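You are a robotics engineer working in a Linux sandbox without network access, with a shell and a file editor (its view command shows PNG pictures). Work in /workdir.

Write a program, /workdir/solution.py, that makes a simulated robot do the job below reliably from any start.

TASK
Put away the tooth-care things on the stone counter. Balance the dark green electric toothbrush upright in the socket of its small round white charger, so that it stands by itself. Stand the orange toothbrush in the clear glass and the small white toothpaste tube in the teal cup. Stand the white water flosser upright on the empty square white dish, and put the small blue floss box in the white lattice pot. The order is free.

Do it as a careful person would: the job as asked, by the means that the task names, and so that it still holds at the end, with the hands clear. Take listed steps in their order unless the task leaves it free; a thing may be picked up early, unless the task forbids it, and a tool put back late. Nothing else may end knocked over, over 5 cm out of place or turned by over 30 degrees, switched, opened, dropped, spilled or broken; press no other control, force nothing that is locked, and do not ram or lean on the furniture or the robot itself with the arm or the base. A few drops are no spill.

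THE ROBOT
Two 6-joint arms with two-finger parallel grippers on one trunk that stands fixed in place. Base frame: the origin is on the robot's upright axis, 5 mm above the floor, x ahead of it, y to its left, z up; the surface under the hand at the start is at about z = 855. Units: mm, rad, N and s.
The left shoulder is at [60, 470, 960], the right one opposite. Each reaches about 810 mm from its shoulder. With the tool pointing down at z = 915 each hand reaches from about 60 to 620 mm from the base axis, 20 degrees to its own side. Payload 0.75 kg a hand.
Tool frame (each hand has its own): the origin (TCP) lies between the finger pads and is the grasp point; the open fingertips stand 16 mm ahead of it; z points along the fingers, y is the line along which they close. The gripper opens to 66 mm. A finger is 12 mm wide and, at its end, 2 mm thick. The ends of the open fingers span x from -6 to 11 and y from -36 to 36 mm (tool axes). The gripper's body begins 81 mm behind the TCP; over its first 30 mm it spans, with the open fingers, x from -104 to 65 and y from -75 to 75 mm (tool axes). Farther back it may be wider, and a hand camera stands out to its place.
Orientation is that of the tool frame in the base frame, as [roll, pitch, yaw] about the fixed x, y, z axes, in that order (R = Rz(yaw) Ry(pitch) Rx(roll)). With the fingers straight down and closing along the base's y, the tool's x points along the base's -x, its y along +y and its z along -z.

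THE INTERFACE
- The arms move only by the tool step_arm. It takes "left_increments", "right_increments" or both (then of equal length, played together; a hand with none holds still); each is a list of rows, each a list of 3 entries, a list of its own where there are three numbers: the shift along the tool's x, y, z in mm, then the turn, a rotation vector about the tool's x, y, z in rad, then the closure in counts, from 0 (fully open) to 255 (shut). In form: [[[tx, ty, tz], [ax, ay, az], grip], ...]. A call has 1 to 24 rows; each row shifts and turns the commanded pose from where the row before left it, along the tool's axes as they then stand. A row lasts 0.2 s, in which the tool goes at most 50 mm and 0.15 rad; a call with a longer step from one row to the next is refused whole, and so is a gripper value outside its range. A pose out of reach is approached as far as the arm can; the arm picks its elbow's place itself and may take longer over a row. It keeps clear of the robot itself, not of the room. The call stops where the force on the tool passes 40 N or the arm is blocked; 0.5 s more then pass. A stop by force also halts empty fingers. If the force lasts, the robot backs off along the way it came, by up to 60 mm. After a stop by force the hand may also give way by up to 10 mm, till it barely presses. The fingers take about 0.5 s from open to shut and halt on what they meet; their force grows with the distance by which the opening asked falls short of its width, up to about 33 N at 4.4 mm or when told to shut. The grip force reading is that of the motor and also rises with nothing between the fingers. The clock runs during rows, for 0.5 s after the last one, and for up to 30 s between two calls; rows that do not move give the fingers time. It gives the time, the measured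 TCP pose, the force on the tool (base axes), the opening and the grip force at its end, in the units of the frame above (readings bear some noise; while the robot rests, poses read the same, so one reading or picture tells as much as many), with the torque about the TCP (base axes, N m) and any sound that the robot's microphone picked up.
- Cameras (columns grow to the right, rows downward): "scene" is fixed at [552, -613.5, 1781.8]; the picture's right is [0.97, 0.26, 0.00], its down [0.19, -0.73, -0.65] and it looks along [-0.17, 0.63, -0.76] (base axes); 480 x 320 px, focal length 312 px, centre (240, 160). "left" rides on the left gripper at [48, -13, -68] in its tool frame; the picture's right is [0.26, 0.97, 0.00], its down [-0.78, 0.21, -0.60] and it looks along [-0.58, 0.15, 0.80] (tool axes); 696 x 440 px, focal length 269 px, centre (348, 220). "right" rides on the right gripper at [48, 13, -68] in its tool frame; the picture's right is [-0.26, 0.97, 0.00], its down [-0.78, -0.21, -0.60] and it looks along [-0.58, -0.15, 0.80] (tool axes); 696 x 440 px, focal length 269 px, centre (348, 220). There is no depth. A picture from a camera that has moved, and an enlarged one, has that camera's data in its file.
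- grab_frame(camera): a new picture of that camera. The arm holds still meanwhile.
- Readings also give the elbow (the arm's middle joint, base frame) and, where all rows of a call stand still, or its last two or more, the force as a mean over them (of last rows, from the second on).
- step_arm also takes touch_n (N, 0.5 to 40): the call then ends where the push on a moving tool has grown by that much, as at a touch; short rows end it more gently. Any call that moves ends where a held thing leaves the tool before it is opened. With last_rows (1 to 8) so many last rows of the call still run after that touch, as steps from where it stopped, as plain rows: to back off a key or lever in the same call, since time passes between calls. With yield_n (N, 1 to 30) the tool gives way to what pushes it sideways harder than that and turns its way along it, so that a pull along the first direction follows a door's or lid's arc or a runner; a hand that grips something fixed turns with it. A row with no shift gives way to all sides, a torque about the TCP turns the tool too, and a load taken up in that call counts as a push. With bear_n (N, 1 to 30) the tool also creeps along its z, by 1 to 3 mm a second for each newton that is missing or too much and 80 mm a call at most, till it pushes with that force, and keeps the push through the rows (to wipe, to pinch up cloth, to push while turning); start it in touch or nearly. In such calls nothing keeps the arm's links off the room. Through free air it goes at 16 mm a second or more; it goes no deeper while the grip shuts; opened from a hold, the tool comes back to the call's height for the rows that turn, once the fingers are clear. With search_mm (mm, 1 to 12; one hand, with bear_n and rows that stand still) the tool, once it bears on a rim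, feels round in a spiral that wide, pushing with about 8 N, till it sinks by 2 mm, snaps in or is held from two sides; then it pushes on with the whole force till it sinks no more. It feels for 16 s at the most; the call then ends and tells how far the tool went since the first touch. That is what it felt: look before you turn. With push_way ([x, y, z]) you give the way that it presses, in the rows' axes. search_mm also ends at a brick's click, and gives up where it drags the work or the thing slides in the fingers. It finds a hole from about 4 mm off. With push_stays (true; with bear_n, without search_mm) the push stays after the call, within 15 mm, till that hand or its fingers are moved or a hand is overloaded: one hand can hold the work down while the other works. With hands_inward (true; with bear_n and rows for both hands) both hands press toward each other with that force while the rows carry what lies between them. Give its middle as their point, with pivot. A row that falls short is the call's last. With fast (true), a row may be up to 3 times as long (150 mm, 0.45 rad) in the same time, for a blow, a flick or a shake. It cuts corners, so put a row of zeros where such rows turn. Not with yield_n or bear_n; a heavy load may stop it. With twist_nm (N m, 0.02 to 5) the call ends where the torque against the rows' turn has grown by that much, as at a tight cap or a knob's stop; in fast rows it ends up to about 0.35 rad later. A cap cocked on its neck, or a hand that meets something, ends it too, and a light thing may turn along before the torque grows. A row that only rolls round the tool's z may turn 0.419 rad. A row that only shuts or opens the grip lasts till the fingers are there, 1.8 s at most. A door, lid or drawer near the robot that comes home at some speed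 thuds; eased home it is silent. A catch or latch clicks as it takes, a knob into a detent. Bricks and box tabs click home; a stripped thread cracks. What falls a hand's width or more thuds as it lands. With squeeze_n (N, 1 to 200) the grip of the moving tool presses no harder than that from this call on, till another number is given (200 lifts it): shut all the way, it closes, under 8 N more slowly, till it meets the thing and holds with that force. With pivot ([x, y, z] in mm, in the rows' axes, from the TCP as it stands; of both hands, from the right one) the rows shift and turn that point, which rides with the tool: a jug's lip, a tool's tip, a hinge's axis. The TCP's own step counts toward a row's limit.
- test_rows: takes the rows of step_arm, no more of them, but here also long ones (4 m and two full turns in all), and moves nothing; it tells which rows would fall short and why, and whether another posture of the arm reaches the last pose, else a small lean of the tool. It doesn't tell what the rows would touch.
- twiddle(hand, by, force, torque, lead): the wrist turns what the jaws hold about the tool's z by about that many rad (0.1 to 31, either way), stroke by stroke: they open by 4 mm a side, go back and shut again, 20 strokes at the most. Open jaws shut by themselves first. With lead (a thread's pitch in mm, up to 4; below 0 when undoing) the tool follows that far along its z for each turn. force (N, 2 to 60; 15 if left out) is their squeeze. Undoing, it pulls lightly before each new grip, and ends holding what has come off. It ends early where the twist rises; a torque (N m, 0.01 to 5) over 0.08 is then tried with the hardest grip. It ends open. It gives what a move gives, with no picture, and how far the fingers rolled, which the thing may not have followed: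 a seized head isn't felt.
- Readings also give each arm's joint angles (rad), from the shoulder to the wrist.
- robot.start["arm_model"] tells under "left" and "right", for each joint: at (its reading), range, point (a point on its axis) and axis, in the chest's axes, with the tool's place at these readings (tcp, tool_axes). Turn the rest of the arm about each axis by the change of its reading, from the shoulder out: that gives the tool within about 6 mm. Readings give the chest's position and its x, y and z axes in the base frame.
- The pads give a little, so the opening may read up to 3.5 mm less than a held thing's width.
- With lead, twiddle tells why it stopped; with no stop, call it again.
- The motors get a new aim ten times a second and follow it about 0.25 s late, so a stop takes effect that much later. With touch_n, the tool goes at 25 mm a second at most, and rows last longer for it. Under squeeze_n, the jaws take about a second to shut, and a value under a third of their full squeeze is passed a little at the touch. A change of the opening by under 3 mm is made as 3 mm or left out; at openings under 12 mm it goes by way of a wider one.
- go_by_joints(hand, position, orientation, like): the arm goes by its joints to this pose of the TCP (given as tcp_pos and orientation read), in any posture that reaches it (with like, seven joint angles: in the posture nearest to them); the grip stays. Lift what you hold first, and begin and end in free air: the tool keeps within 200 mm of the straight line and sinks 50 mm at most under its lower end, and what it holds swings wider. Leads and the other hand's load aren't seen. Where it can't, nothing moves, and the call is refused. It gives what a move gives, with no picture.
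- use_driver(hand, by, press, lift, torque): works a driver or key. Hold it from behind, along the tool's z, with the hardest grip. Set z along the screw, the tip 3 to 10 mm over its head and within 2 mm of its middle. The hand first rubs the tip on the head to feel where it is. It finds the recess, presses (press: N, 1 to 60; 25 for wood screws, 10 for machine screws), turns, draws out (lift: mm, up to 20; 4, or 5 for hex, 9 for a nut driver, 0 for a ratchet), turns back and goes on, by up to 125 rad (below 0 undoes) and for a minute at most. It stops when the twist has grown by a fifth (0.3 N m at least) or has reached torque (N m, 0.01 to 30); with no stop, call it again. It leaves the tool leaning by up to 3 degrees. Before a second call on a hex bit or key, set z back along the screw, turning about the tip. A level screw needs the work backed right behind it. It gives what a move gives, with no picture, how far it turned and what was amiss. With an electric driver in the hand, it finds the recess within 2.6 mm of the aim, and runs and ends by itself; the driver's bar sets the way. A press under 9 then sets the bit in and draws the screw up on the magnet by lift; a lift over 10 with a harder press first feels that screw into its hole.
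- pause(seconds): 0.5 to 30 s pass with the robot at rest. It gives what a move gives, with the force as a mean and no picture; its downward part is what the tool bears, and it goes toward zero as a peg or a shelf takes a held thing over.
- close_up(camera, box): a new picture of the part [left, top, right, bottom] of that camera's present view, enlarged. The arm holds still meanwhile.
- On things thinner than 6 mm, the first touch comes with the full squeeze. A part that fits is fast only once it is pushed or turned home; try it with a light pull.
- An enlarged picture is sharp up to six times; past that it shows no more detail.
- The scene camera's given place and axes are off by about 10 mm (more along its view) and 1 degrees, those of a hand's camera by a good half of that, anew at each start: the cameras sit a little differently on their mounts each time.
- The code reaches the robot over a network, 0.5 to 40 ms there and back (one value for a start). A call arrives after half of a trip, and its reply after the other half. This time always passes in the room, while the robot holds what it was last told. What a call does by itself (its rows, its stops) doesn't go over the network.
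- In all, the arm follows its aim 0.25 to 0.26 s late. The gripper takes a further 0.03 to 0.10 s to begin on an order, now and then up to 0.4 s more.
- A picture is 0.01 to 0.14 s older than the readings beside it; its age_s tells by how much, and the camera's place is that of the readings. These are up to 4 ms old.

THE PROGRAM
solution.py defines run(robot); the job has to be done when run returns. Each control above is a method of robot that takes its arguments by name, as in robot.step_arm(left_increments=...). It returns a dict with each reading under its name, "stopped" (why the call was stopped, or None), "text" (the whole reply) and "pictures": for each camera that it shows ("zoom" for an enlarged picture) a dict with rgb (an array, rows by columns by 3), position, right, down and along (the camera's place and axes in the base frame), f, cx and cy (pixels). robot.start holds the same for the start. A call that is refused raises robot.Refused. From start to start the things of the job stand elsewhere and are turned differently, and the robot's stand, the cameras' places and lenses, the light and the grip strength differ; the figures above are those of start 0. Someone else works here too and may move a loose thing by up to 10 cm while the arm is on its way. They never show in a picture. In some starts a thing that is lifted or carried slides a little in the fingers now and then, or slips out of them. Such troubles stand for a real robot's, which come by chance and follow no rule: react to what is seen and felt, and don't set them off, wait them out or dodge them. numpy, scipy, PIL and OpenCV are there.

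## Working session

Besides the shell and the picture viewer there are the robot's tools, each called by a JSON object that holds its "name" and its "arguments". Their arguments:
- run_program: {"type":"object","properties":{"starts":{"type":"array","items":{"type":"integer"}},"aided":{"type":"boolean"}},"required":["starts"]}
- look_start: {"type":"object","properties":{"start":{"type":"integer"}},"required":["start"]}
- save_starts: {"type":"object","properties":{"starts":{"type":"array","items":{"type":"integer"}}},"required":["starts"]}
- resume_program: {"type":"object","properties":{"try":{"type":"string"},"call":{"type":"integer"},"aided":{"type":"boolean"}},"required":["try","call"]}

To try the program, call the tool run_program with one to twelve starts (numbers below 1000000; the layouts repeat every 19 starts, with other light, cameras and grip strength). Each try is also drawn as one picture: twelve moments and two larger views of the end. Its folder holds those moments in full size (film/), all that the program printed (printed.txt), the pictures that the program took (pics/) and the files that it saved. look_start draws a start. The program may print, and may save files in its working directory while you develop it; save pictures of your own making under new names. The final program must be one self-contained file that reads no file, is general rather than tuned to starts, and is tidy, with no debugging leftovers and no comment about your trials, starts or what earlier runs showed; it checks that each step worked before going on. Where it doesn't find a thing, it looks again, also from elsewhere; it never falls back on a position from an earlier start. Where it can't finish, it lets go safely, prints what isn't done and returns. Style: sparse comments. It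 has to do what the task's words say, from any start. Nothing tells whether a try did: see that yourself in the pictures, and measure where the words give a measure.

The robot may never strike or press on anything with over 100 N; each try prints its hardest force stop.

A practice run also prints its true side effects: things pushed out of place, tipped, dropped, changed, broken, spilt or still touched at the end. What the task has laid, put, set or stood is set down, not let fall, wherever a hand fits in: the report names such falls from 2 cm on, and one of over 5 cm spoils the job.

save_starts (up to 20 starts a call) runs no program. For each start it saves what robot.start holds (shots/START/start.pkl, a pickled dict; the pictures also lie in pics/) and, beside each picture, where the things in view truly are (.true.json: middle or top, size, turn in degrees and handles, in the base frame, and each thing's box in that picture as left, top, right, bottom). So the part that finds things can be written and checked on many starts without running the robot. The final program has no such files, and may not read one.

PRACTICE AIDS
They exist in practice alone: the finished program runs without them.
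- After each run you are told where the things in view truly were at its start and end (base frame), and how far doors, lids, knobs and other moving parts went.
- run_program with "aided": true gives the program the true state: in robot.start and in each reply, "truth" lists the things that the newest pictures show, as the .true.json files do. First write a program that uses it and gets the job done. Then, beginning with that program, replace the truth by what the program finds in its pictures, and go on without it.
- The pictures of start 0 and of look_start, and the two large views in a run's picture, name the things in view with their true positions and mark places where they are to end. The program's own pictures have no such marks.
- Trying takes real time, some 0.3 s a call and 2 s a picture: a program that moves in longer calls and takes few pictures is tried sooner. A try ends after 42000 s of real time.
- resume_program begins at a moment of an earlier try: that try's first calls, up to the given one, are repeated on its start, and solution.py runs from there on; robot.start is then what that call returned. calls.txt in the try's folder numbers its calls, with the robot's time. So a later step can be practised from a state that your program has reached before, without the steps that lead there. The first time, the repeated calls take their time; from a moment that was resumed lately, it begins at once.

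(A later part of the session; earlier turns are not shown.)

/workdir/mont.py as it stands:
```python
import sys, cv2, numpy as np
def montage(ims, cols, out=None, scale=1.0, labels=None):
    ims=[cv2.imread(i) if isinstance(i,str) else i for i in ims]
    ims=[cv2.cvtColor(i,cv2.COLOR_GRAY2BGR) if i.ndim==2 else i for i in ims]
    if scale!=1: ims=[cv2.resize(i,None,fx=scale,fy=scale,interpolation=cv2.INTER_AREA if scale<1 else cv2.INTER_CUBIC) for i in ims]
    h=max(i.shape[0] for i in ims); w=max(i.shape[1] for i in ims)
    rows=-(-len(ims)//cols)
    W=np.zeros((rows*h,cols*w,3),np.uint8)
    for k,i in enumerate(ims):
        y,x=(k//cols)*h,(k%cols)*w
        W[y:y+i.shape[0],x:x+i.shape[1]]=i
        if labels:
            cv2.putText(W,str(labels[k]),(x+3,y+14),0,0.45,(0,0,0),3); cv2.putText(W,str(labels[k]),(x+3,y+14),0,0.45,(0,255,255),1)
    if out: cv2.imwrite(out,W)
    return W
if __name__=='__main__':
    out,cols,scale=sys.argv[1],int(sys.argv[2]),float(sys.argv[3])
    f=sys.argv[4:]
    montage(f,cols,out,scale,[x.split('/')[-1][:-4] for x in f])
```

```bash
cd /workdir && cat src/e_sight.py
```

```text
# ---------------------------------------------------------------- finding things in pictures

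def in_sight(points, view, solids):
    seen, eye = view.shows(points), view.T[:3, 3]
    solids = [(part, T) for part, T in solids + view.robot if not part.clear]
    middles = np.array([T[:3, :3] @ part.middle + T[:3, 3] for part, T in solids]) - eye
    misses = (middles ** 2).sum(1) - (unit(points - eye) @ middles.T).max(0, initial=0) ** 2
    for (part, T), miss in zip(solids, misses):
        if miss < part.radius ** 2 and seen.any():
            seen[seen] = ~part.hides((points[seen] - T[:3, 3]) @ T[:3, :3], (eye - T[:3, 3]) @ T[:3, :3])
    return seen


def solids_of(things):
    return [(part, thing.pose) for thing in things if thing.pose is not None for part in thing.parts]


def contour(thing, pose, view, others, step=3.):
    """The visible edge points of a thing in its own frame, and their normals in the picture."""
    points, normals = [], []
    for corners in [c for part in thing.parts for c in (part.points, *part.rims)]:
        u = view.project(apply(pose, corners))
        order = cv2.convexHull(u.astype(np.float32), returnPoints=False).ravel()
        order = np.r_[order, order[0]]
        sides = np.diff(u[order], axis=0)
        way = np.r_[0, np.cumsum(norm(sides, axis=1) + 1e-6)]
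        length = way[-1] * abs(view.depth(apply(pose, corners)).mean()) / view.f
        at = np.linspace(0, way[-1], int(np.clip(length / step, 4, 150)), endpoint=False) + 1e-7
        points.append(np.stack([np.interp(at, way, c) for c in corners[order].T], 1))
        normals.append(unit(sides[np.searchsorted(way, at) - 1])[:, ::-1] * [1, -1])
    points, normals = np.concatenate(points), np.concatenate(normals)
    seen = in_sight(apply(pose, points), view, [(part, pose) for part in thing.parts] + solids_of(others))
    return points[seen], normals[seen], seen.mean()


def edge_strength(view, pixels, normals):
    """How much more the picture changes along the normals than across them, and the change in all."""
    a, b, total = np.moveaxis(sample(view.edges, pixels), -1, 0)
    x, y = np.moveaxis(normals, -1, 0)
    return a * (x * x - y * y) + b * 2 * x * y, total


def edge_match(view, pixels, normals):
    directed, total = edge_strength(view, pixels, normals)
    return directed / (total + view.noise)


class Sighting:
    """Pictures of the place where a thing is thought to be."""

    def __init__(self, thing, pose, views, others, cell, margin=25., most=8):
        self.thing, self.others = thing, [o for o in others if o is not thing and o.pose is not None]
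        points = apply(pose, thing.points)
        worth = [contour(thing, pose, v, self.others, 10.)[2] * min(v.f * cell / v.depth(points).mean(), 1) ** .5
                 if v.shows(points).any() and v.depth(points).min() > 5 else 0 for v in views]
        self.views = [views[k].cut(points, margin, cell, thing.faint)
                      for k in np.argsort(worth)[::-1][:most] if worth[k] > .04]

    def contours(self, pose, step=3.):
        found = [(view, *contour(self.thing, pose, view, self.others, step)) for view in self.views]
        return [c for c in found if len(c[1]) > 3]

    def best_move(self, pose, moves, reluctance=0.):
        """The best of some small rigid moves, as (score, pose); `reluctance` is the cost of each mm."""
        total, count = np.zeros(len(moves)), 10
        for view, points, normals, _ in self.contours(pose, 6. if len(moves) > 60 else 2.):
            total += edge_match(view, view.project(apply(moves @ pose, points)), normals).sum(1)
            count += len(points)
        corners = self.thing.points[::7]
        scores = total / count - reluctance * norm(apply(moves @ pose - pose, corners), axis=-1).mean(1)
        return scores.max(), moves[scores.argmax()] @ pose

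    def best_shift(self, pose, shifts, reluctance=0.):
        return self.best_move(pose, frame(p=shifts), reluctance)

    def along_axis(self, pose, reluctance=0.):
        return self.best_shift(pose, np.outer(range(-20, 21), pose[:3, 2]), reluctance)[1]

    def fit(self, pose, spread, reaches=(5., 2.5, 1.5), about=None):
        """Draws the outline onto the nearest edges; `spread` is the freedom of turn, shift and size in frame `about`."""
        about = frame(p=apply(pose, self.thing.middle)) if about is None else about
        inner, x = inv(about) @ pose, np.zeros(7)

        def posed(x):
            return nudged(about, x * spread) @ inner @ np.diag(np.r_[[1 + x[6] * spread[6]] * 3, 1])

        for reach in reaches:
            marks = []
            for view, points, normals, _ in self.contours(nudged(about, x * spread) @ inner):
                placed = apply(posed(x), points)
                cell = view.depth(placed).mean() / view.f
                span = max(reach / cell, 1.8)
                steps = np.linspace(-span, span, 31)
                pixels = view.project(placed)
                directed, _ = edge_strength(view, pixels[:, None] + normals[:, None] * steps[:, None], normals[:, None])
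                mid = directed[:, 1:-1]
                peak = (mid > directed[:, :-2]) & (mid >= directed[:, 2:]) & (mid > .5 * view.noise)
                merit = peak * (mid.clip(0) / (mid.clip(0) + 6 * view.noise)) ** .5 * (1 - .6 * (steps[1:-1] / span) ** 2)
                i = np.flatnonzero(merit.max(1) > 0)
                j = merit[i].argmax(1) + 1
                offset = steps[j] + peak_shift(*(directed[i, j + d] for d in (-1, 0, 1))) * span / 15
                marks.append((view, points[i], normals[i], pixels[i] + normals[i] * offset[:, None],
                              cell / np.hypot(.2 * reach, .4 * cell), merit[i, j - 1]))
            if not marks:
                break

            def misfit(x):
                T = posed(x)
                return np.concatenate([((view.project(apply(T, points)) - edge) * normals).sum(1) * weight
                                       for view, points, normals, edge, weight, _ in marks])
            J = np.stack([misfit(x + d) - misfit(x) for d in .01 * np.eye(7)], 1) / .01
            for _ in range(4):
                r = misfit(x)
                w = .3 * np.concatenate([m[5] for m in marks]) / (1 + r * r / 4)
                x = x - np.linalg.solve((J.T * w) @ J + np.eye(7), (J.T * w) @ r + x)
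        return nudged(about, x * spread) @ inner, 1 + x[6] * spread[6]

    def support(self, pose):
        """How well the edges bear the pose out (0 to 1), and how many whole outlines are in sight."""
        edges, sight = [0.], 0.
        for view, points, normals, share in self.contours(pose):
            edges += edge_match(view, view.project(apply(pose, points)), normals).tolist()
            sight += share
        return np.mean(edges), sight

    def likeness(self, pose):
        """The support, lessened where little is in sight, the colours are wrong or a bare face is covered."""
        thing, colours, covered = self.thing, collections.defaultdict(list), [0.]
        for view, points, _, _ in self.contours(pose):
            owner = np.argmin([part.distance(points) for part in thing.parts], 0)
            for k, part in enumerate(thing.parts):
                if part.colour and (owner == k).any():
                    inside = points[owner == k] + .4 * (part.middle - points[owner == k])
                    colours[part.colour] += sample(view.evidence(part.colour), view.project(apply(pose, inside))).tolist()
            if thing.bare is not None:
                face = apply(pose, thing.bare)
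                rough = sample(view.edges, view.project(face))[:, 2] > 4e-3
                covered += rough[in_sight(face, view, solids_of(self.others))].tolist()
        support, sight = self.support(pose)
        shares = [2 * sight, (5 if thing.colour == 'white' else 2.5) * np.mean(sum(colours.values(), [0.])),
                  1.1 - 2 * np.mean(covered)]
        if lean(pose) > .1:
            shares += [.7 + .7 * np.mean(found) for found in colours.values()]
        return support * np.clip(shares, 0, 1).prod()


def level_shifts(reach, step):
    return combinations(*[np.arange(-reach, reach + 1, step)] * 2, [0]).T


def freedom(thing, pose, size=False):
    """The spread of a fit for a thing that rests on the counter."""
    standing = lean(pose) < .1
    tilt, rise = (1e-5, .3) if standing else (.06, 2.)
    yaw = 1e-5 if standing and not thing.symmetry else .15
    return np.array([tilt, tilt, yaw, 5, 5, rise, thing.size_spread if size else 1e-6])


class Area:
    """A box of the counter, cut into cells."""

    def __init__(self, z, low, high, cell):
        self.z, self.corner, self.cell = z, low, cell
        self.cells = grid(*(np.arange(a, b, cell) for a, b in zip(low, high)))
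        self.shape = self.cells.shape[:2]

    def flat(self, view, image, height):
        return view.from_above(image, self.z + height, self.corner, self.shape, self.cell)

    def sharpness(self, view):
        distance = np.hypot(norm(self.cells - view.T[:2, 3], axis=-1), view.T[2, 3] - self.z)
        return (np.minimum(1.3 * view.f / distance, 1) ** 2).astype(np.float32)


def rim_scores(thing, views, area):
    score = np.zeros(area.shape, np.float32)
    for rim in thing.parts[-1].rims:
        height, radius = rim[:, 2].max(), rim[:, 0].max()
        total, weight = np.zeros((*area.shape, 2), np.float32), np.zeros(area.shape, np.float32)
        for view in views:
            w = cv2.erode(area.flat(view, view.unblocked(), height), np.ones((7, 7))) * area.sharpness(view) ** 2
            if w.max() > .05:
                edges = edge_tensor(area.flat(view, view.rgb, height))
                total += edges[..., :2] * (w / (edges[..., 2] + 2e-4))[..., None]
                weight += w
        span = np.arange(-35, 36) * area.cell
        offsets = grid(span, span)[..., ::-1]
        ring = np.exp(-(norm(offsets, axis=-1) - radius) ** 2 / 4)
        for k, wave in enumerate((np.cos, np.sin)):
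            score += cv2.filter2D(total[..., k] / (weight + .5), -1, ring * wave(2 * bearing(offsets)) / ring.sum())
    return score, np.broadcast_to(UPRIGHT, (*area.shape, 3, 3))


def colour_scores(thing, rests, views, area):
    """How far the thing's colours stand out from their surroundings at each cell, and at which turn."""
    heights, reach = np.array([5, 14, 28, 48, 70, 95, 130, 180]), int((thing.radius + 50) / area.cell)
    votes, news = {}, 1
    if views[0].unchanged is not None:
        news = 1 - .85 * np.array([area.flat(views[0], views[0].unchanged, h) for h in heights])
    for colour in {part.colour for part in thing.parts} - {None}:
        total = np.zeros((len(heights), *area.shape, 2), np.float32)
        for view in views:
            free = view.unblocked()
            layers = blur(cv2.merge([view.evidence(colour) * free, free]), 1.)
            total += area.sharpness(view)[..., None] * np.array([area.flat(view, layers, h) for h in heights])
        votes[colour] = np.pad(news * total[..., 0] / (total[..., 1] + .05), [(0, 0)] + [(reach, reach)] * 2, 'edge')

    def mean_vote(colour, points):
        ij = (points[:, :2] / area.cell).round().astype(int) + reach
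        levels = np.abs(points[:, 2:] - heights).argmin(1)
        return sum(votes[colour][k, i:, j:][:area.shape[0], :area.shape[1]] for (i, j), k in zip(ij, levels)) / len(ij)

    cloud = np.random.default_rng(0).uniform(thing.points.min(0) - 25, thing.points.max(0) + 25, (20000, 3))
    around = cloud[np.abs(outside_by(planes_of(thing.points), cloud) - 18) < 6][:80]
    best, attitudes = np.zeros(area.shape), np.zeros((*area.shape, 3, 3))
    for rest in rests:
        alike, parts = thing.symmetry if rest is UPRIGHT else 1, thing.telling_parts(rest)
        inside = {c: cloud[np.min([p.distance(cloud) for p in parts if p.colour == c], 0) < 0][:40]
                  for c in {part.colour for part in parts}}
        for yaw in np.arange(0, 360 / alike, 20 if rest is UPRIGHT else 8) if alike else [0]:
            T = thing.resting(rot_z(rad(yaw)) @ rest, 0, 0, 0)
            beside = apply(T, around)
            beside = beside[(beside[:, 2] > -8) & (beside[:, 2] < apply(T, thing.points)[:, 2].max() + 8)]
            score = np.prod([(mean_vote(c, apply(T, inside[c])) - (.7 if c == 'white' else 1.5) * mean_vote(c, beside)
                              ).clip(0) + .01 for c in inside], 0)
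            attitudes[score > best] = T[:3, :3]
            best = np.maximum(best, score)
    return best, attitudes


def likely_poses(thing, rests, views, others, z, low, high):
    rimmed = thing.parts[-1].rims
    area = Area(z, low - thing.radius, high + thing.radius, 1.5 if rimmed else 4.)
    score, attitudes = rim_scores(thing, views, area) if rimmed else colour_scores(thing, rests, views, area)
    score[((area.cells < low) | (area.cells > high)).any(-1)] = -1
    for other in others:
        room = .35 * sum(np.ptp(t.points, axis=0).min() for t in (thing, other))
        score[norm(area.cells - other.place[:2], axis=-1) < room] = -1
    for _ in range(12 if thing.colour == 'white' else 5):
        at = np.unravel_index(score.argmax(), score.shape)
        if score[at] > 0:
            yield thing.resting(attitudes[at], *area.cells[at], z)
        score[norm(area.cells - area.cells[at], axis=-1) < 30] = -1


def search(thing, rests, views, others, z, low, high, measure=False, mistaken=None):
    """The likeliest resting pose within a box of the counter, as (likeness, pose, form, scale)."""
    others, rough = [o for o in others if o is not thing and o.pose is not None], []
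    for pose in likely_poses(thing, rests, views, others, z, low, high):
        sighting = Sighting(thing, pose, views, others, 1.5, 45.)
        yaws, shifts = np.arange(0, 360 / thing.symmetry, 15) if thing.symmetry else [0], level_shifts(18, 2)
        if lean(pose) > .1:
            yaws, shifts = range(-16, 17, 4), np.concatenate([level_shifts(15, 2.5) + z * UP for z in (0, 5, 10)])
        pivot = frame(p=apply(pose, thing.middle))
        _, pose = max((sighting.best_shift(pivot @ frame(rot_z(rad(yaw))) @ inv(pivot) @ pose, shifts) for yaw in yaws),
                      key=lambda found: found[0])
        if all(norm(o.place - apply(pose, thing.middle)) > 25 for o in others):
            likeness = sighting.likeness(pose)
            if not (mistaken and mistaken(thing, pose, likeness)):
                rough.append((likeness, pose))
    found, (form, scale) = [], (thing.form, thing.scale)
    for _, pose in sorted(rough, key=lambda r: -r[0])[:3]:
        sighting = Sighting(thing, pose, views, others, .8)
        for each in thing.forms if measure else [form]:
            for fitted in thing.lookalikes(pose, z):
                thing.shape_as(each, scale)
                if lean(pose) > .1:
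                    _, fitted = sighting.best_shift(fitted, level_shifts(9, 1), .004)
                    fitted = sighting.along_axis(sighting.fit(fitted, freedom(thing, pose), (4., 2.5))[0])
                for reaches in (5., 3.), (2., 1.5):
                    fitted, grown = sighting.fit(fitted, freedom(thing, pose, size=measure), reaches)
                    thing.shape_as(each, thing.scale * grown)
                oddity = ((thing.scale - 1) / (thing.size_spread + .03)) ** 2
                found.append((sighting.likeness(fitted) - .03 * oddity, fitted, each, thing.scale))
    thing.shape_as(form, scale)
    return max(found, key=lambda f: f[0], default=(0., None, form, scale))
```

```bash
cd /workdir && cat src/h_job.py
```

```text
# ---------------------------------------------------------------- keeping track of the things

COUNTER = np.array([280, -700]), np.array([780, 720])
VANTAGES = [(320, 1200, (450, 270, 90)), (400, 1230, (490, 320, 150)), (280, 1170, (400, 220, 40))]
LOOSE = np.array([.15, .15, .15, 5, 5, 3, 1e-6])
IN_HAND = np.array([.06, .12, .06, 3, 1, 3, 1e-6])
PINCH = combinations((0, 4, 8), [0], range(-20, 16, 5)).T
FAIR_FIT = .55


def outline(thing):
    return apply(thing.pose, thing.points)


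def best(scored):
    return max(scored, key=lambda pair: pair[0])


class Tracker:
    def __init__(self, rig, things, views):
        self.rig, self.things, self.z = rig, things, rig.stone.z
        self.match = {}  # how well each thing's shape matched when it was first found
        self.stowed = set()
        for vantage in VANTAGES[1:] + [None]:
            for thing in things:
                if thing.pose is None:
                    self.discover(thing, views)
            if vantage and len(self.match) < len(things):
                views = views + rig.survey(*vantage)
        self.first_views, self.first_poses = views, {thing: thing.pose for thing in self.match}

    def discover(self, thing, views):
        for rests in [thing.rests] if thing.rests is ON_SIDE else [thing.rests[:1], thing.rests]:
            likeness, pose, form, scale = search(thing, rests, views, self.things, self.z, *COUNTER, measure=True)
            note('discover', thing.name, likeness, form, scale)
            if likeness > thing.least_likeness:
                self.match[thing], thing.pose = likeness, pose
                return thing.shape_as(form, 1 + 2 * thing.size_spread * np.tanh((scale - 1) / thing.size_spread / 2))

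    def mistaken(self, thing, pose, likeness):
        """Whether what looks like the thing was there already while the thing stood elsewhere."""
        if norm(apply(pose - self.first_poses[thing], thing.middle)) < thing.radius:
            return False
        sighting = Sighting(thing, pose, self.first_views, [], 1.5, 45.)
        return sighting.likeness(sighting.best_shift(pose, level_shifts(3, 1))[1]) > .7 * likeness

    def find(self, thing, views, near=None, least=FAIR_FIT):
        """Seeks a thing that has been moved; the first of the views is an overview."""
        now, then = views[0], self.first_views[0]
        same = norm(chroma(blur(now.rgb, 2.)) - chroma(blur(then.rgb, 2.)), axis=-1) < .06
        now.unchanged = cv2.erode(same * then.unblocked((part, self.first_poses[thing]) for part in thing.parts),
                                  np.ones((7, 7)))
        box = COUNTER if near is None else (near[:2] - 125, near[:2] + 125)
        likeness, pose, *_ = search(thing, thing.rests, views, self.things, self.z, *box, mistaken=self.mistaken)
        pose is not None and note('find', thing, pose, views, likeness, self.match[thing])
        if likeness < least * self.match[thing]:
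            return False
        thing.pose = pose
        return True

    def refit(self, thing, views):
        """Corrects a resting thing's pose. Returns how well it fits (about 1 at best), or None if it is out of sight."""
        sighting, found = Sighting(thing, thing.pose, views, self.things, .6), []
        for pose in [thing.settled(thing.pose, self.z)] + [thing.pose] * int(lean(thing.pose) > .1):
            _, pose = sighting.best_shift(pose, level_shifts(8, 1), .004)
            pose, _ = sighting.fit(pose, freedom(thing, pose), (2.5, 1.5))
            support, sight = sighting.support(pose)
            found.append((support - .04 * len(found), sight, pose))
        support, sight, pose = best(found)
        fit = support / self.match[thing] if sight > .35 else None
        (len(views) < 4 and views[0].arm and not hasattr(thing, 'rim') or support < .7 * self.match[thing]) and note('refit', thing, pose, views, support, sight)
        if fit and fit > FAIR_FIT:
            thing.pose = pose
        return fit

    def refit_held(self, arm, thing, views):
        """Follows a thing that may have turned, slid or swung between the pads."""
        coarse, fine = (Sighting(thing, thing.pose, views, self.things, cell, 60.) for cell in (1.4, .6))
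        pinch = apply(arm.pose, PINCH)
        pads = frame(arm.pose[:3, :3], pinch[thing.distance(pinch).argmin()])

        def turned():
            moves = frame(turns(rad(level_shifts(7, 1)) @ thing.pose[:3, :3].T @ pads[:3, :3]))
            return coarse.best_move(thing.pose, pads @ moves @ inv(pads), .004)

        def slid(swing):
            swung = pads @ frame(rot_y(rad(swing))) @ inv(pads)
            more, x, z = combinations(range(-10, 11, 2), *[np.arange(-25, 26, 2.5)] * 2)
            moves = pads @ frame(rot_y(rad(more)), np.c_[x, 0 * x, z]) @ inv(pads)
            gaps = thing.distance(apply(inv(moves @ swung), pinch)).min(1)
            score, pose = coarse.best_move(swung @ thing.pose, moves[gaps < max(gaps.min(), 0) + 2], .002)
            return score - abs(swing) / 400, pose

        found = []
        for swings in (), (0,), (-66, -44, -22, 22, 44, 66):
            _, pose = best(map(slid, swings)) if swings else turned()
            pose, _ = fine.fit(pose, IN_HAND, (4., 2.5), pads)
            pose, _ = fine.fit(fine.along_axis(pose, .002), IN_HAND, (2., 1.5), pads)
            support, sight = fine.support(pose)
            found.append((support - .03 * len(found), sight, pose))
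            if support > .92 * self.match[thing]:
                break
        support, sight, pose = best(found)
        note('held', thing, pose, views, support, sight)
        if sight > .45:
            if support < .35 * self.match[thing]:
                raise Setback('it is not seen in the fingers')
            thing.pose = pose

    def shows_through_mouth(self, thing, holder, views):
        disc = level_shifts(40, 2)
        points = apply(holder.pose, disc[norm(disc, axis=1) < holder.mouth - 6] + thing.shows_at * UP)
        shares = []
        for view in views:
            seen = in_sight(points, view, solids_of(other for other in self.things if other is not thing))
            if seen.mean() > .6 and unit(view.T[:3, 3] - points[0])[2] > .5:
                shares.append(thing.covers(view.cut(points, 5, .7), points[seen]).mean())
        note('mouth', thing.name, *shares)
        return bool(max(shares) > .035) if shares else None

    def in_holder(self, thing, holder, views):
        """Whether the thing is seen on the holder's floor; None if no camera sees into it."""
        if thing.shows_at:
            return self.shows_through_mouth(thing, holder, views)
        floor = seated(np.eye(4), holder)
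        sighting = Sighting(thing, floor, views, self.things, .8, 70., 5)

        def guesses():
            if thing.pose is not None:
                yield thing.pose
            for tilt in thing.leans:
                yaws = ALL_ROUND[::6] if tilt and thing.symmetry else [0]
                poses = [thing.resting(rot_z(rad(toward)) @ rot_y(tilt) @ rot_z(rad(yaw)), *floor[:3, 3])
                         for toward in (ALL_ROUND if thing.symmetry else [0]) for yaw in yaws]
                yield best(sighting.best_shift(pose, level_shifts(27, 3)) for pose in poses)[1]

        for pose in guesses():
            pose, _ = sighting.fit(pose, LOOSE, (7., 4., 2.5, 1.5))
            support, sight = sighting.support(pose)
            points = apply(inv(floor) @ pose, thing.points)
            foot = points[points[:, 2] < points[:, 2].min() + 4].mean(0)
            note('in', thing, pose, views, support, sight, foot)
            if (support > .6 * self.match[thing] and sight > .25 and norm(foot[:2]) < holder.mouth
                    and points[:, 2].min() < holder.rim / 5 + 2 and lean(pose) < max(thing.leans) + .15):
                thing.pose = pose
                return True
        return False

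    def stow(self, thing):
        self.stowed.add(thing)
        if thing.shows_at:
            thing.pose = None

    def review(self, *but):
        """Looks whether all that stands on the counter is still in its place; returns the things that are not."""
        views, moved = [self.rig.overview()] + self.rig.look()[0], []
        for thing in self.things:
            if thing.pose is not None and thing not in but and thing not in self.stowed:
                before = thing.place
                fit = self.refit(thing, views)
                if fit is not None and fit < .85:
                    self.find(thing, views, before, max(fit + .05, FAIR_FIT))
                if norm(thing.place - before) > 5:
                    moved.append(thing)
        note('review', [t.name for t in moved])
        return moved

    def recount(self, holders):
        """Looks over the whole counter from above, and from elsewhere while anything is missing."""
        views, missing = [self.rig.overview()], sorted(self.match, key=lambda thing: thing in holders)
        for vantage in VANTAGES:
            views += self.rig.survey(*vantage)
            missing = [thing for thing in missing if not self.place_of(thing, holders.get(thing), views)]
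            if not missing:
                break
        for thing in missing:
            thing.pose = None
        note('recount', [t.name for t in missing])

    def place_of(self, thing, holder, views):
        fit = 0.
        if thing.pose is not None and thing not in self.stowed and outline(thing)[:, 2].min() < self.z + 3:
            fit = self.refit(thing, views) or 0.
        if fit > .85:
            return True
        if holder and holder.pose is not None:
            inside = self.in_holder(thing, holder, views)
            if inside or (inside is None and thing in self.stowed):
                self.stow(thing)
                return True
        self.stowed.discard(thing)
        return self.find(thing, views, least=max(fit + .05, FAIR_FIT)) or fit > FAIR_FIT


# ---------------------------------------------------------------- one thing's way

class Transfer:
    def __init__(self, rig, tracker, room, thing, plan):
        self.rig, self.tracker, self.room, self.thing, self.plan = rig, tracker, room, thing, plan
        self.arm, self.grasp, self.taken_at = plan.arm, None, None

    def way(self, arm, T, opening):
        load = self.thing if self.grasp is not None and arm is self.arm else None
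        way = route(self.room, arm, arm.posture(T)[0], opening, load, self.grasp)
        if way is None:
            raise Setback('there is no clear way')
        return way

    def go(self, arm, T, opening):
        self.rig.follow({arm: self.way(arm, T, opening)})

    def post_watcher(self):
        """Brings the idle hand to where its camera sees both ends of the way."""
        arm, watcher, room = self.arm, self.rig.other(self.arm), self.room
        ends = np.array([self.thing.pose, seated(self.plan.goal, self.plan.holder)])
        spots = ends[:, :3, 3] + 20 * UP
        places = combinations((250, 330, 410), watcher.side * np.arange(40, 520, 60), room.z + np.array([200, 330])).T
        T = np.array([watcher.looking(place, spots.mean(0) + 60 * UP) for place in places])
        busy = arm.posture(ends @ self.plan.grasp)[0]
        _, fore, hand = arm.links(np.r_[busy, [arm.q]], arm.base())
        innermost = (watcher.side * np.concatenate([apply(hand, HAND_POINTS), apply(fore, FOREARM_POINTS)], 1)[..., 1]).max()
        cost = strain(watcher, np.stack([T, T], 1)) + room.crowding(watcher, T[:, None], 0., None)
        cost += squeezed((watcher.side * apply(T, np.r_[HAND_POINTS, finger_points(0.)])[..., 1]).min(1) - innermost, 70, 160)
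        eyes = (T @ watcher.mount)[:, :3, 3]
        standing = [(part, thing.pose) for thing in room.placed(self.thing, self.plan.holder) for part in thing.parts]
        for spot, q, weight in zip(spots, busy, (1, 2)):
            hidden = np.any([np.less(*stretch_inside(part.planes - [0, 0, 0, 15], apply(inv(S), eyes), apply(inv(S), spot)))
                             for part, S in arm.solids(q) + standing if part.distance(apply(inv(S), spot)) > 16], 0)
            cost += weight * (2 * hidden + norm(eyes - spot, axis=1) / 400
                              + (unit(eyes - spot) @ unit(self.rig.scene.T[:3, 3] - spot)) ** 4)
        watcher.closure = closure(3)
        self.go(watcher, T[cost.argmin()] if cost.min() < np.inf else watcher.tool(HOME), 3.)

    def reach(self):
        """Brings the open fingers around the thing. False if something has been moved meanwhile."""
        rig, arm, thing, plan = self.rig, self.arm, self.thing, self.plan
        arm.closure = closure(wide_open(plan.width))
        self.go(arm, backed(thing.pose @ plan.grasp, APPROACH), wide_open(plan.width))
        if self.tracker.review():
            return False
        for distance in 22, 0:
            before = thing.place
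            _, (views,) = rig.look(outline(thing))
            if (self.tracker.refit(thing, views) or 0) < FAIR_FIT:
                raise Setback('it is not where it was')
            if norm(thing.place - before) > 5:
                return False
            T = thing.pose @ plan.grasp
            T = shifted(T, self.room.sunk(T, wide_open(plan.width)) * UP)
            rig.slide(arm, backed(T, distance), speed=5 + distance / 5)
            rig.settle(arm)
            if norm(arm.shortfall()) > 6:
                raise Setback('the hand is held up on its way')
        return True

    def grab(self):
        rig, arm, thing = self.rig, self.arm, self.thing
        rig.grip(arm, 0, thing.squeeze)
        note('gripped', arm.opening, self.plan.width)
        if abs(arm.opening - self.plan.width) > 5 or arm.opening < SHUT:
            rig.grip(arm, wide_open(self.plan.width))
            raise Setback('the fingers missed it')
        self.plan = self.plan._replace(width=arm.opening)
        self.grasp, self.taken_at, arm.load = inv(thing.pose) @ arm.pose, arm.pose, thing.load
        self.lift()

    def lift(self, height=LIFT):
        self.rig.slide(self.arm, shifted(self.arm.pose, height * UP))

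    def holding(self):
        if self.grasp is not None and SHUT < self.arm.opening < self.plan.width - 3:
            self.rig.grip(self.arm, 0, self.thing.squeeze)
            self.plan = self.plan._replace(width=self.arm.opening)
        return self.grasp is not None and self.arm.opening > SHUT

    def watch(self):
        """Looks at the thing in the hand and at its holder; returns how far its foot is from the goal."""
        thing, holder = self.thing, self.plan.holder
        if not self.holding():
            raise Setback('it slipped out')
        thing.pose = self.arm.pose @ inv(self.grasp)
        _, (views, *more) = self.rig.look(*[outline(t) for t in (thing, holder) if t])
        self.tracker.refit_held(self.arm, thing, views)
        self.grasp = inv(thing.pose) @ self.arm.pose
        fit = self.tracker.refit(holder, more[0]) if holder else None
        if fit is not None and fit < .7 and holder not in self.tracker.review(thing) and fit < .4:
            raise Setback(f'the {holder.name} is not where it was')
        note('miss', (thing.pose - self.goal())[:3, 3])
        return (thing.pose - self.goal())[:3, 3]

    def goal(self, height=0.):
        return raised(self.arm, self.thing, seated(self.plan.goal, self.plan.holder), height)

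    def aim_for(self, holder):
        """Chooses the goal anew for the grasp as it now is; without a holder, on the counter."""
        if holder:
            goals, costs = self.thing.goals()
        else:
            goals, costs = free_poses(self.room, self.thing, self.thing.rests)
            if not self.plan.holder:
                goals, costs = np.r_[goals, [self.plan.goal]], np.r_[costs, 0]
            costs += 3 * ((goals - self.plan.goal)[:, :3, :3] ** 2).sum((1, 2))
        plan = next(puts(self.room, self.thing, [self.plan._replace(cost=0, grasp=self.grasp)], holder, goals, costs), None)
        if plan is None:
            raise Setback('it cannot be set down as it is held')
        self.plan = plan

    def bring(self, pose, speed=9., within=1.5):
        self.rig.slide(self.arm, pose @ self.grasp, speed=speed)
        self.rig.settle(self.arm, within, inv(self.grasp)[:3, 3])

    def carry(self, pose):
        """Goes in legs, short ones near the counter, and stops where the thing has shifted in the fingers."""
        if outline(self.thing)[:, 2].min() < self.room.z + 10:
            self.lift()
        way, grasp = self.way(self.arm, pose @ self.grasp, self.plan.width), self.grasp
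        points = apply(self.arm.tool(way) @ inv(grasp), self.thing.points)
        legs = np.cumsum(norm(np.diff(points.mean(1), axis=0), axis=1)
                         / np.where(points[1:, :, 2].min(1) < self.room.z + 45, 45, 150))
        ends = np.searchsorted(legs, np.linspace(0, legs[-1], int(legs[-1]) + 2)[1:]) + 1
        for first, last in zip([0, *ends], ends):
            if first:
                self.watch()
            if differ(grasp, self.grasp, 6, .12):
                break
            self.rig.follow({self.arm: way[first:last + 1]}, 20.)

    def hover(self):
        """Carries the thing to above its goal."""
        place = self.goal()
        for tolerance in np.linspace(2, 5, 10):
            self.watch()
            if differ(self.grasp, self.plan.grasp, 4, .08) or differ(place, self.goal(), 5, .08):
                self.aim_for(self.plan.holder)
                place = self.goal()
            above = self.goal(rise(self.thing, self.goal(), self.plan.holder))
            distance, angle = apart(above, self.thing.pose)
            if norm((self.thing.pose - above)[:2, 3]) < tolerance and distance < 12 and angle < .03 * tolerance:
                return
            if distance > 16 or angle > .12:
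                self.carry(above)
            else:
                self.bring(above)
        raise Setback('it does not come to rest above its goal')

    def enter_socket(self):
        """Dips the lower edge of the tilted foot into the socket and draws it against the wall."""
        rim = self.plan.holder.rim - self.plan.holder.floor
        back = toward(self.arm, self.thing.pose)
        start, *way = [shifted(self.goal(height), shift * back)
                       for height, shift in [(rim + 9, -3), (rim - 2, -3), (rim - 4, 2.5), (rim - 9, 1), (3, 0)]]
        for _ in range(4):
            self.bring(start, 6., 1.2)
            self.watch()
            if norm((self.thing.pose - start)[:2, 3]) < 1.5:
                break
        self.rig.slide(self.arm, *[T @ self.grasp for T in way], speed=2.5)

    def lower(self):
        """True once the thing has come down to its goal."""
        holder = self.plan.holder
        if isinstance(holder, Charger):
            self.enter_socket()
        else:
            height = max(rise(self.thing, self.goal(), holder) - 70, 12)
            self.bring(self.goal(height), 7., 2.)
            if norm(self.watch() - height * UP) > 9:
                return False
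        if holder and self.thing.shows_at:
            self.bring(self.goal(1), 5., 2.)
            return apart(self.arm.pose, self.goal() @ self.grasp)[0] < 7
        self.rig.slide(self.arm, self.goal(-2) @ self.grasp, speed=3.)
        for _ in range(3):
            self.rig.settle(self.arm, 3.5, inv(self.grasp)[:3, 3], rounds=1)
            short = self.watch()[2]
            if not 2.5 < short < 9:
                break
        return short < (9 if holder and holder.rim > 20 else 4)

    def let_go(self):
        rig, arm, room = self.rig, self.arm, self.room
        openings = np.linspace(wide_open(self.plan.width), ajar(self.plan.width), 5)
        gaps = room.gap(apply(arm.pose, finger_points(openings)), room.placed(self.thing), hollow=True)
        arm.drag, arm.trim, arm.target = 0 * arm.drag, 0 * arm.trim, arm.motors
        arm.load = 0
        rig.play({arm: [arm.target]})
        self.grasp = None
        rig.grip(arm, openings[np.argmax(gaps.clip(max=5))])
        rig.slide(arm, *way_out(arm.pose, depth_in(self.plan.holder, arm.pose)), speed=6.)

    def set_down(self):
        for _ in range(5):
            self.hover()
            if self.lower():
                return self.let_go()
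            self.rig.slide(self.arm, self.goal(rise(self.thing, self.goal(), self.plan.holder)) @ self.grasp)
        raise Setback('it does not go down to its goal')

    def carry_out(self):
        tracker, thing = self.tracker, self.thing
        self.post_watcher()
        if self.reach():
            self.grab()
            self.set_down()
            holder = self.plan.holder
            _, (views,) = self.rig.look(np.r_[outline(thing), outline(holder or thing)])
            if holder and tracker.in_holder(thing, holder, views):
                tracker.stow(thing)
            elif holder or (tracker.refit(thing, views) or 0) < FAIR_FIT:
                raise Setback('it is not seen where it was set down')
        retire(self.rig, self.room, self.arm)

    def set_aside(self):
        self.watch()
        self.aim_for(None)
        self.set_down()

    def put_back(self):
        lowest = apply(self.taken_at @ inv(self.grasp), self.thing.points)[:, 2].min()
        T = shifted(self.taken_at, np.clip(self.room.z - lowest, 0, 15) * UP)
        self.go(self.arm, shifted(T, LIFT * UP), self.plan.width)
        self.rig.slide(self.arm, T, speed=3.)
        self.let_go()

    def abandon(self):
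        """Sets down what is still held: on a free spot, or else where it was taken."""
        for resort in [self.set_aside] * 2 + [self.put_back] * 4 + [self.let_go]:
            if not self.arm.aligned:
                with contextlib.suppress(Setback):
                    self.lift()
                self.rig.realign(self.arm)
            if not self.holding():
                break
            with contextlib.suppress(Setback):
                resort()
        self.arm.load = 0


def retire(rig, room, arm):
    """Takes a hand out of the way."""
    for _ in range(3):
        with contextlib.suppress(Setback):
            way = route(room, arm, HOME, arm.opening)
            if way is not None:
                return rig.follow({arm: way})
            rig.slide(arm, shifted(arm.pose, 50 * unit(UP - .5 * arm.pose[:3, 2])))
    rig.swing({arm: HOME})


# ---------------------------------------------------------------- the job

def next_step(room, tasks):
    """The first thing that is not hindered by those still to be put away, else the easiest, with its plan."""
    options = []
    for thing, holder in tasks:
        plan = direct_plan(room, thing, holder)
        if plan and plan.cost < 3:
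            return thing, plan
        cleared = copy.copy(room)
        cleared.things = room.placed(*[other for other, _ in tasks if other is not thing])
        later = direct_plan(cleared, thing, holder)
        note('plan', thing.name, plan and plan.cost, later and later.cost)
        hindered = later and (plan is None or later.cost < plan.cost - 2)
        if not hindered and (plan is None or plan.cost > 7):
            plan = cheapest([plan, detour(room, thing, holder)])
        if plan and plan.cost < DEAD_END and not hindered:
            return thing, plan
        options.append((thing, holder, plan))
    plans = {thing: plan or detour(room, thing, holder) for thing, holder, plan in options}
    plan = cheapest(plans.values())
    return next(((thing, plan) for thing in plans if plans[thing] is plan), None) if plan else None


def put_away(rig, tracker, room, holders):
    attempts, counted = collections.Counter(), False
    for _ in range(60):
        step = next_step(room, [(thing, holder) for thing, holder in holders.items()
                                if thing not in tracker.stowed and attempts[thing] < 10
                                and thing.pose is not None and holder.pose is not None])
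        if step is None and counted:
            return
        counted = False
        if step:
            thing, plan = step
            attempts[thing] += 1
            transfer, approach = Transfer(rig, tracker, room, thing, plan), thing.pose @ plan.grasp
            try:
                transfer.carry_out()
                continue
            except Setback as setback:
                print(f'{thing.name}: {setback}')
                note('SETBACK', thing.name, setback)
                thing.failed_grasps.append(approach)
                transfer.abandon()
        for _ in range(3):
            with contextlib.suppress(Setback):
                for arm in sorted(rig.arms, key=lambda arm: arm.pose[2, 3]):
                    retire(rig, room, arm)
                tracker.recount(holders)
                counted = True
                break


def run(robot):
    things = cup, electric, orange, box, flosser, pot, dish, tube, charger, glass = [
        kind() for kind in (Cup, ElectricBrush, OrangeBrush, FlossBox, Flosser, Pot, Dish, Tube, Charger, Glass)]
    holders = {electric: charger, tube: cup, box: pot, orange: glass, flosser: dish}
    rig, tracker = Rig(robot), None
    try:
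        views = rig.calibrate()
        tracker = Tracker(rig, things, views)
        put_away(rig, tracker, Room(rig.stone.z, things, rig.arms, views), holders)
    except Setback as setback:
        print(f'Stopped: {setback}')
    for thing, holder in holders.items():
        if not tracker or thing not in tracker.stowed:
            print(f'Not done: the {thing.name} is not seen in the {holder.name}.')
```

```bash
cd /workdir && cat dev/off.py dev/t13.py dev/t42.py par.sh; ls runs/*/dumps/*first* | wc -l; grep -h "discover glass" runs/*/log.txt | awk '{print $6}' | sort -n | tr '\n' ' '
```

```text
import pickle,json,sys,time,os,glob
sys.path.insert(0,'/workdir')
from mont import montage
for f in sorted(glob.glob('/workdir/src/*.py')): exec(compile(open(f).read(),f,'exec'))
np.set_printoptions(linewidth=200,suppress=True,precision=2)
cv2.setNumThreads(1)
RUNS={int(d.split('start')[1]):d for d in glob.glob('/workdir/runs/00[678]_start*')}
def show(ims,cols,out='/workdir/v/a.png',scale=1.,labels=None):
    montage([np.ascontiguousarray(i[...,::-1]) if i.ndim==3 else i for i in ims],cols,out,scale,labels)
def cal(d,cache=True):
    if cache and os.path.exists(d+'/cal2.pkl'): return pickle.load(open(d+'/cal2.pkl','rb'))
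    L=pickle.load(open(d+'/log.pkl','rb'))
    A={n:Arm(n,L['start']) for n in('left','right')}; arms=list(A.values()); views=[]
    ov=View(L['mosaic'],arms)
    for n,r,p,*z in L['sweep']+L['shots']:
        for a in arms: a.update(r)
        views.append(View(p,arms,A[n])); views[-1].zooms=z[0] if z else {}
    stone,placed=calibrate(ov,ov.T.copy(),855.,arms,views)
    P=grid(np.arange(430,600,12),np.arange(-500,500,12),[stone.z]).reshape(-1,3)
    for a in arms+[None]:
        vs=[v for v in views+[ov] if v.arm is a]; c=[]
        for v in vs:
            u=v.project(P[v.shows(P)]).astype(int); u=u[v.smooth_stone()[u[:,1],u[:,0]]>0]; c.append(chroma(v.rgb[u[:,1],u[:,0]]))
        for v in vs: v.tint=np.median(np.concatenate(c),0)
    ov.zooms=L['scene']; zooms={}
    for v in views+[ov]:
        v.__dict__.pop('stone',None)
        for n,p in v.__dict__.pop('zooms').items():
            w=View(p,arms,v.arm); w.T=v.T; w.tint=v.tint; w.motors=v.motors; w.states=v.states if v.arm else views[-1].states
            zooms.setdefault(n,[]).append(w)
    out=(L['truth'],arms,ov,stone,views,zooms)
    pickle.dump(out,open(d+'/cal2.pkl','wb'))
    return out
NAMES={Cup:'rinsing cup',ElectricBrush:'electric toothbrush',OrangeBrush:'toothbrush',FlossBox:'dental floss box',Flosser:'water flosser',Pot:'lattice pot',Dish:'tablet dish',Tube:'toothpaste tube',Charger:'toothbrush charger',Glass:'tooth glass'}
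def overlay(thing,pose,views,others=(),px=300,n=6):
    S=Sighting(thing,pose,views,others,.3,15,n); ims=[]
    for v,P,N,_ in S.contours(pose,2.):
        k=px/v.size.max(); im=cv2.resize(v.rgb,None,fx=k,fy=k,interpolation=cv2.INTER_CUBIC).clip(0,255).astype(np.uint8)
        for u in (v.project(apply(pose,P))+.5)*k: im[min(int(u[1]),im.shape[0]-1),min(int(u[0]),im.shape[1]-1)]=(255,0,0)
        ims.append(im)
    return ims+[np.zeros((8,8,3),np.uint8)]*(n-len(ims))
def ypr(T): return '(%d,%d,%s)'%(np.degrees(bearing(T[:3,2])),np.degrees(-np.arcsin(T[2,2])),'u' if T[2,0]<0 else 'o')
PAIRS=((ElectricBrush,Charger),(Tube,Cup),(FlossBox,Pot),(OrangeBrush,Glass),(Flosser,Dish))
def world(k):
    tr,arms,ov,stone,views,zooms=cal(RUNS[k]); th=pickle.load(open(RUNS[k]+'/things.pkl','rb')); D={type(t):t for t in th}
    for t in th: t.shape_as(t.form,t.scale); t.failed_grasps=[]
    for a in arms: a.motors=HOME.copy()
    return Room(stone.z,th,arms,[ov]+views),D,ov,views
import types
SOLIDS=[LINK_PART,*HAND_PARTS,*FINGER_PARTS.values()]
note=lambda *a:0
def undump(f,first=False):
    D=pickle.load(open(f,'rb')); d=os.path.dirname(os.path.dirname(f)); views=[]
    start=pickle.load(open(d+'/replies.pkl','rb')); arms=[Arm(n,start) for n in('left','right')]
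    for a,(e,m,o) in zip(arms,D['arms']): a.errors,a.motors,a.opening=e,m,o
    for x in D['views']:
        v=View.__new__(View); v.__dict__.update(x); v.rgb=cv2.imdecode(v.png,1); v.robot=[(SOLIDS[k],T) for k,T in v.robot]; views.append(v)
    tr=Tracker.__new__(Tracker); tr.things=[]; tr.match={}; tr.stowed=set(); tr.z=D['z']; tr.rig=types.SimpleNamespace(arms=arms)
    for n,form,scale,pose,m,st in D['things']:
        t=globals()[n](); t.shape_as(form,scale); t.pose=pose; tr.things.append(t); tr.match[t]=m
        if st: tr.stowed.add(t)
    thing=next((t for t in tr.things if type(t).__name__==D['thing']),None)
    if first:
        t0,_,tr.first_views,_=undump(glob.glob(d+'/dumps/*first*')[0]); tr.first=t0
        tr.first_poses={t:o.pose for t,o in zip(tr.things,t0.things) if o.pose is not None}
    return tr,thing,views,D['truth']
exec(open('/workdir/dev/off.py').read())
ks=[int(a) for a in sys.argv[2:]] or sorted(RUNS)
for k in ks[int(sys.argv[1])::2]:
    tr,arms,ov,stone,views,zooms=cal(RUNS[k]); things=[C() for C in NAMES]; s=''; t0=time.time()
    T0=Tracker(types.SimpleNamespace(stone=stone),things,[ov]+views)
    for t in things:
        T=tr[NAMES[type(t)]]; d=(t.place-T.get('centre',T.get('top')))[:2]
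        s+=' %s%s %d'%('***' if norm(d)>14 else '',type(t).__name__[:3]+type(t).__name__[-1],100*T0.match[t])
    print(k,'t%d'%(time.time()-t0),s,flush=True)
    pickle.dump(things,open(RUNS[k]+'/things.pkl','wb'))
exec(open('/workdir/dev/off.py').read())
def sets():
    for f in sorted(glob.glob('runs/*/dumps/*first*'))[int(sys.argv[1])::2]:
        tr,_,views,_=undump(f); yield f.split('/')[1],views,tr.things,tr.z
    for k in sorted(RUNS)[int(sys.argv[1])::2]:
        tr,arms,ov,stone,views,zooms=cal(RUNS[k]); th=pickle.load(open(RUNS[k]+'/things.pkl','rb')); yield k,[ov]+views,th,stone.z
_l=Sighting.likeness; LOG=[]
def lk(s,pose):
    r=_l(s,pose); LOG.append((r,pose,s.colours.get("white",-1))); return r
Sighting.likeness=lk
for name,views,things,z in sets():
    t=OrangeBrush(); others=[o for o in things if isinstance(o,(Cup,ElectricBrush))]; LOG.clear(); t0=time.time()
    l,pose,form,scale=search(t,t.rests,views,others,z,*COUNTER,measure=True)
    print(name,'%.2f %.2f'%(l,scale),apply(pose,t.middle).round(),'%d'%np.degrees(bearing(pose[:3,2])),pose[2,:3],'reversed %.2f'%max(r for r,p,w in LOG if p[:3,2]@pose[:3,2]<0),'rolled %.2f'%max(r for r,p,w in LOG if p[:3,2]@pose[:3,2]>0 and p[:3,0]@pose[:3,0]<0),"white right %.2f wrong %.2f"%(max(LOG,key=lambda x:x[0])[2],max(w for r,p,w in LOG if r>.4 and apart(p,pose)[1]>1.5)),"t%d"%(time.time()-t0),flush=True)
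#!/bin/bash
export OMP_NUM_THREADS=1 OPENBLAS_NUM_THREADS=1; f=$1; shift
(python3 $f 0 "$@" > /tmp/o0 2>&1 & python3 $f 1 "$@" > /tmp/o1 2>&1; wait); sort -s -n -k1,1 /tmp/o0 /tmp/o1
55
0.21 0.21 0.31 0.38 0.40 0.40 0.41 0.43 0.44 0.44 0.45 0.45 0.45 0.46 0.46 0.46 0.47 0.47 0.47 0.48 0.48 0.48 0.49 0.49 0.49 0.49 0.50 0.50 0.50 0.51 0.51 0.51 0.51 0.51 0.51 0.51 0.52 0.52 0.52 0.52 0.53 0.53 0.53 0.53 0.53 0.53 0.53 0.53 0.54 0.54 0.54 0.54 0.54 0.55 0.55 0.55 0.55 0.55 0.56 0.56 0.56 0.56 0.56 0.56 0.57 0.57 0.57 0.57 0.58 0.58 0.59 0.59 0.60 0.60 0.61 0.65 
```

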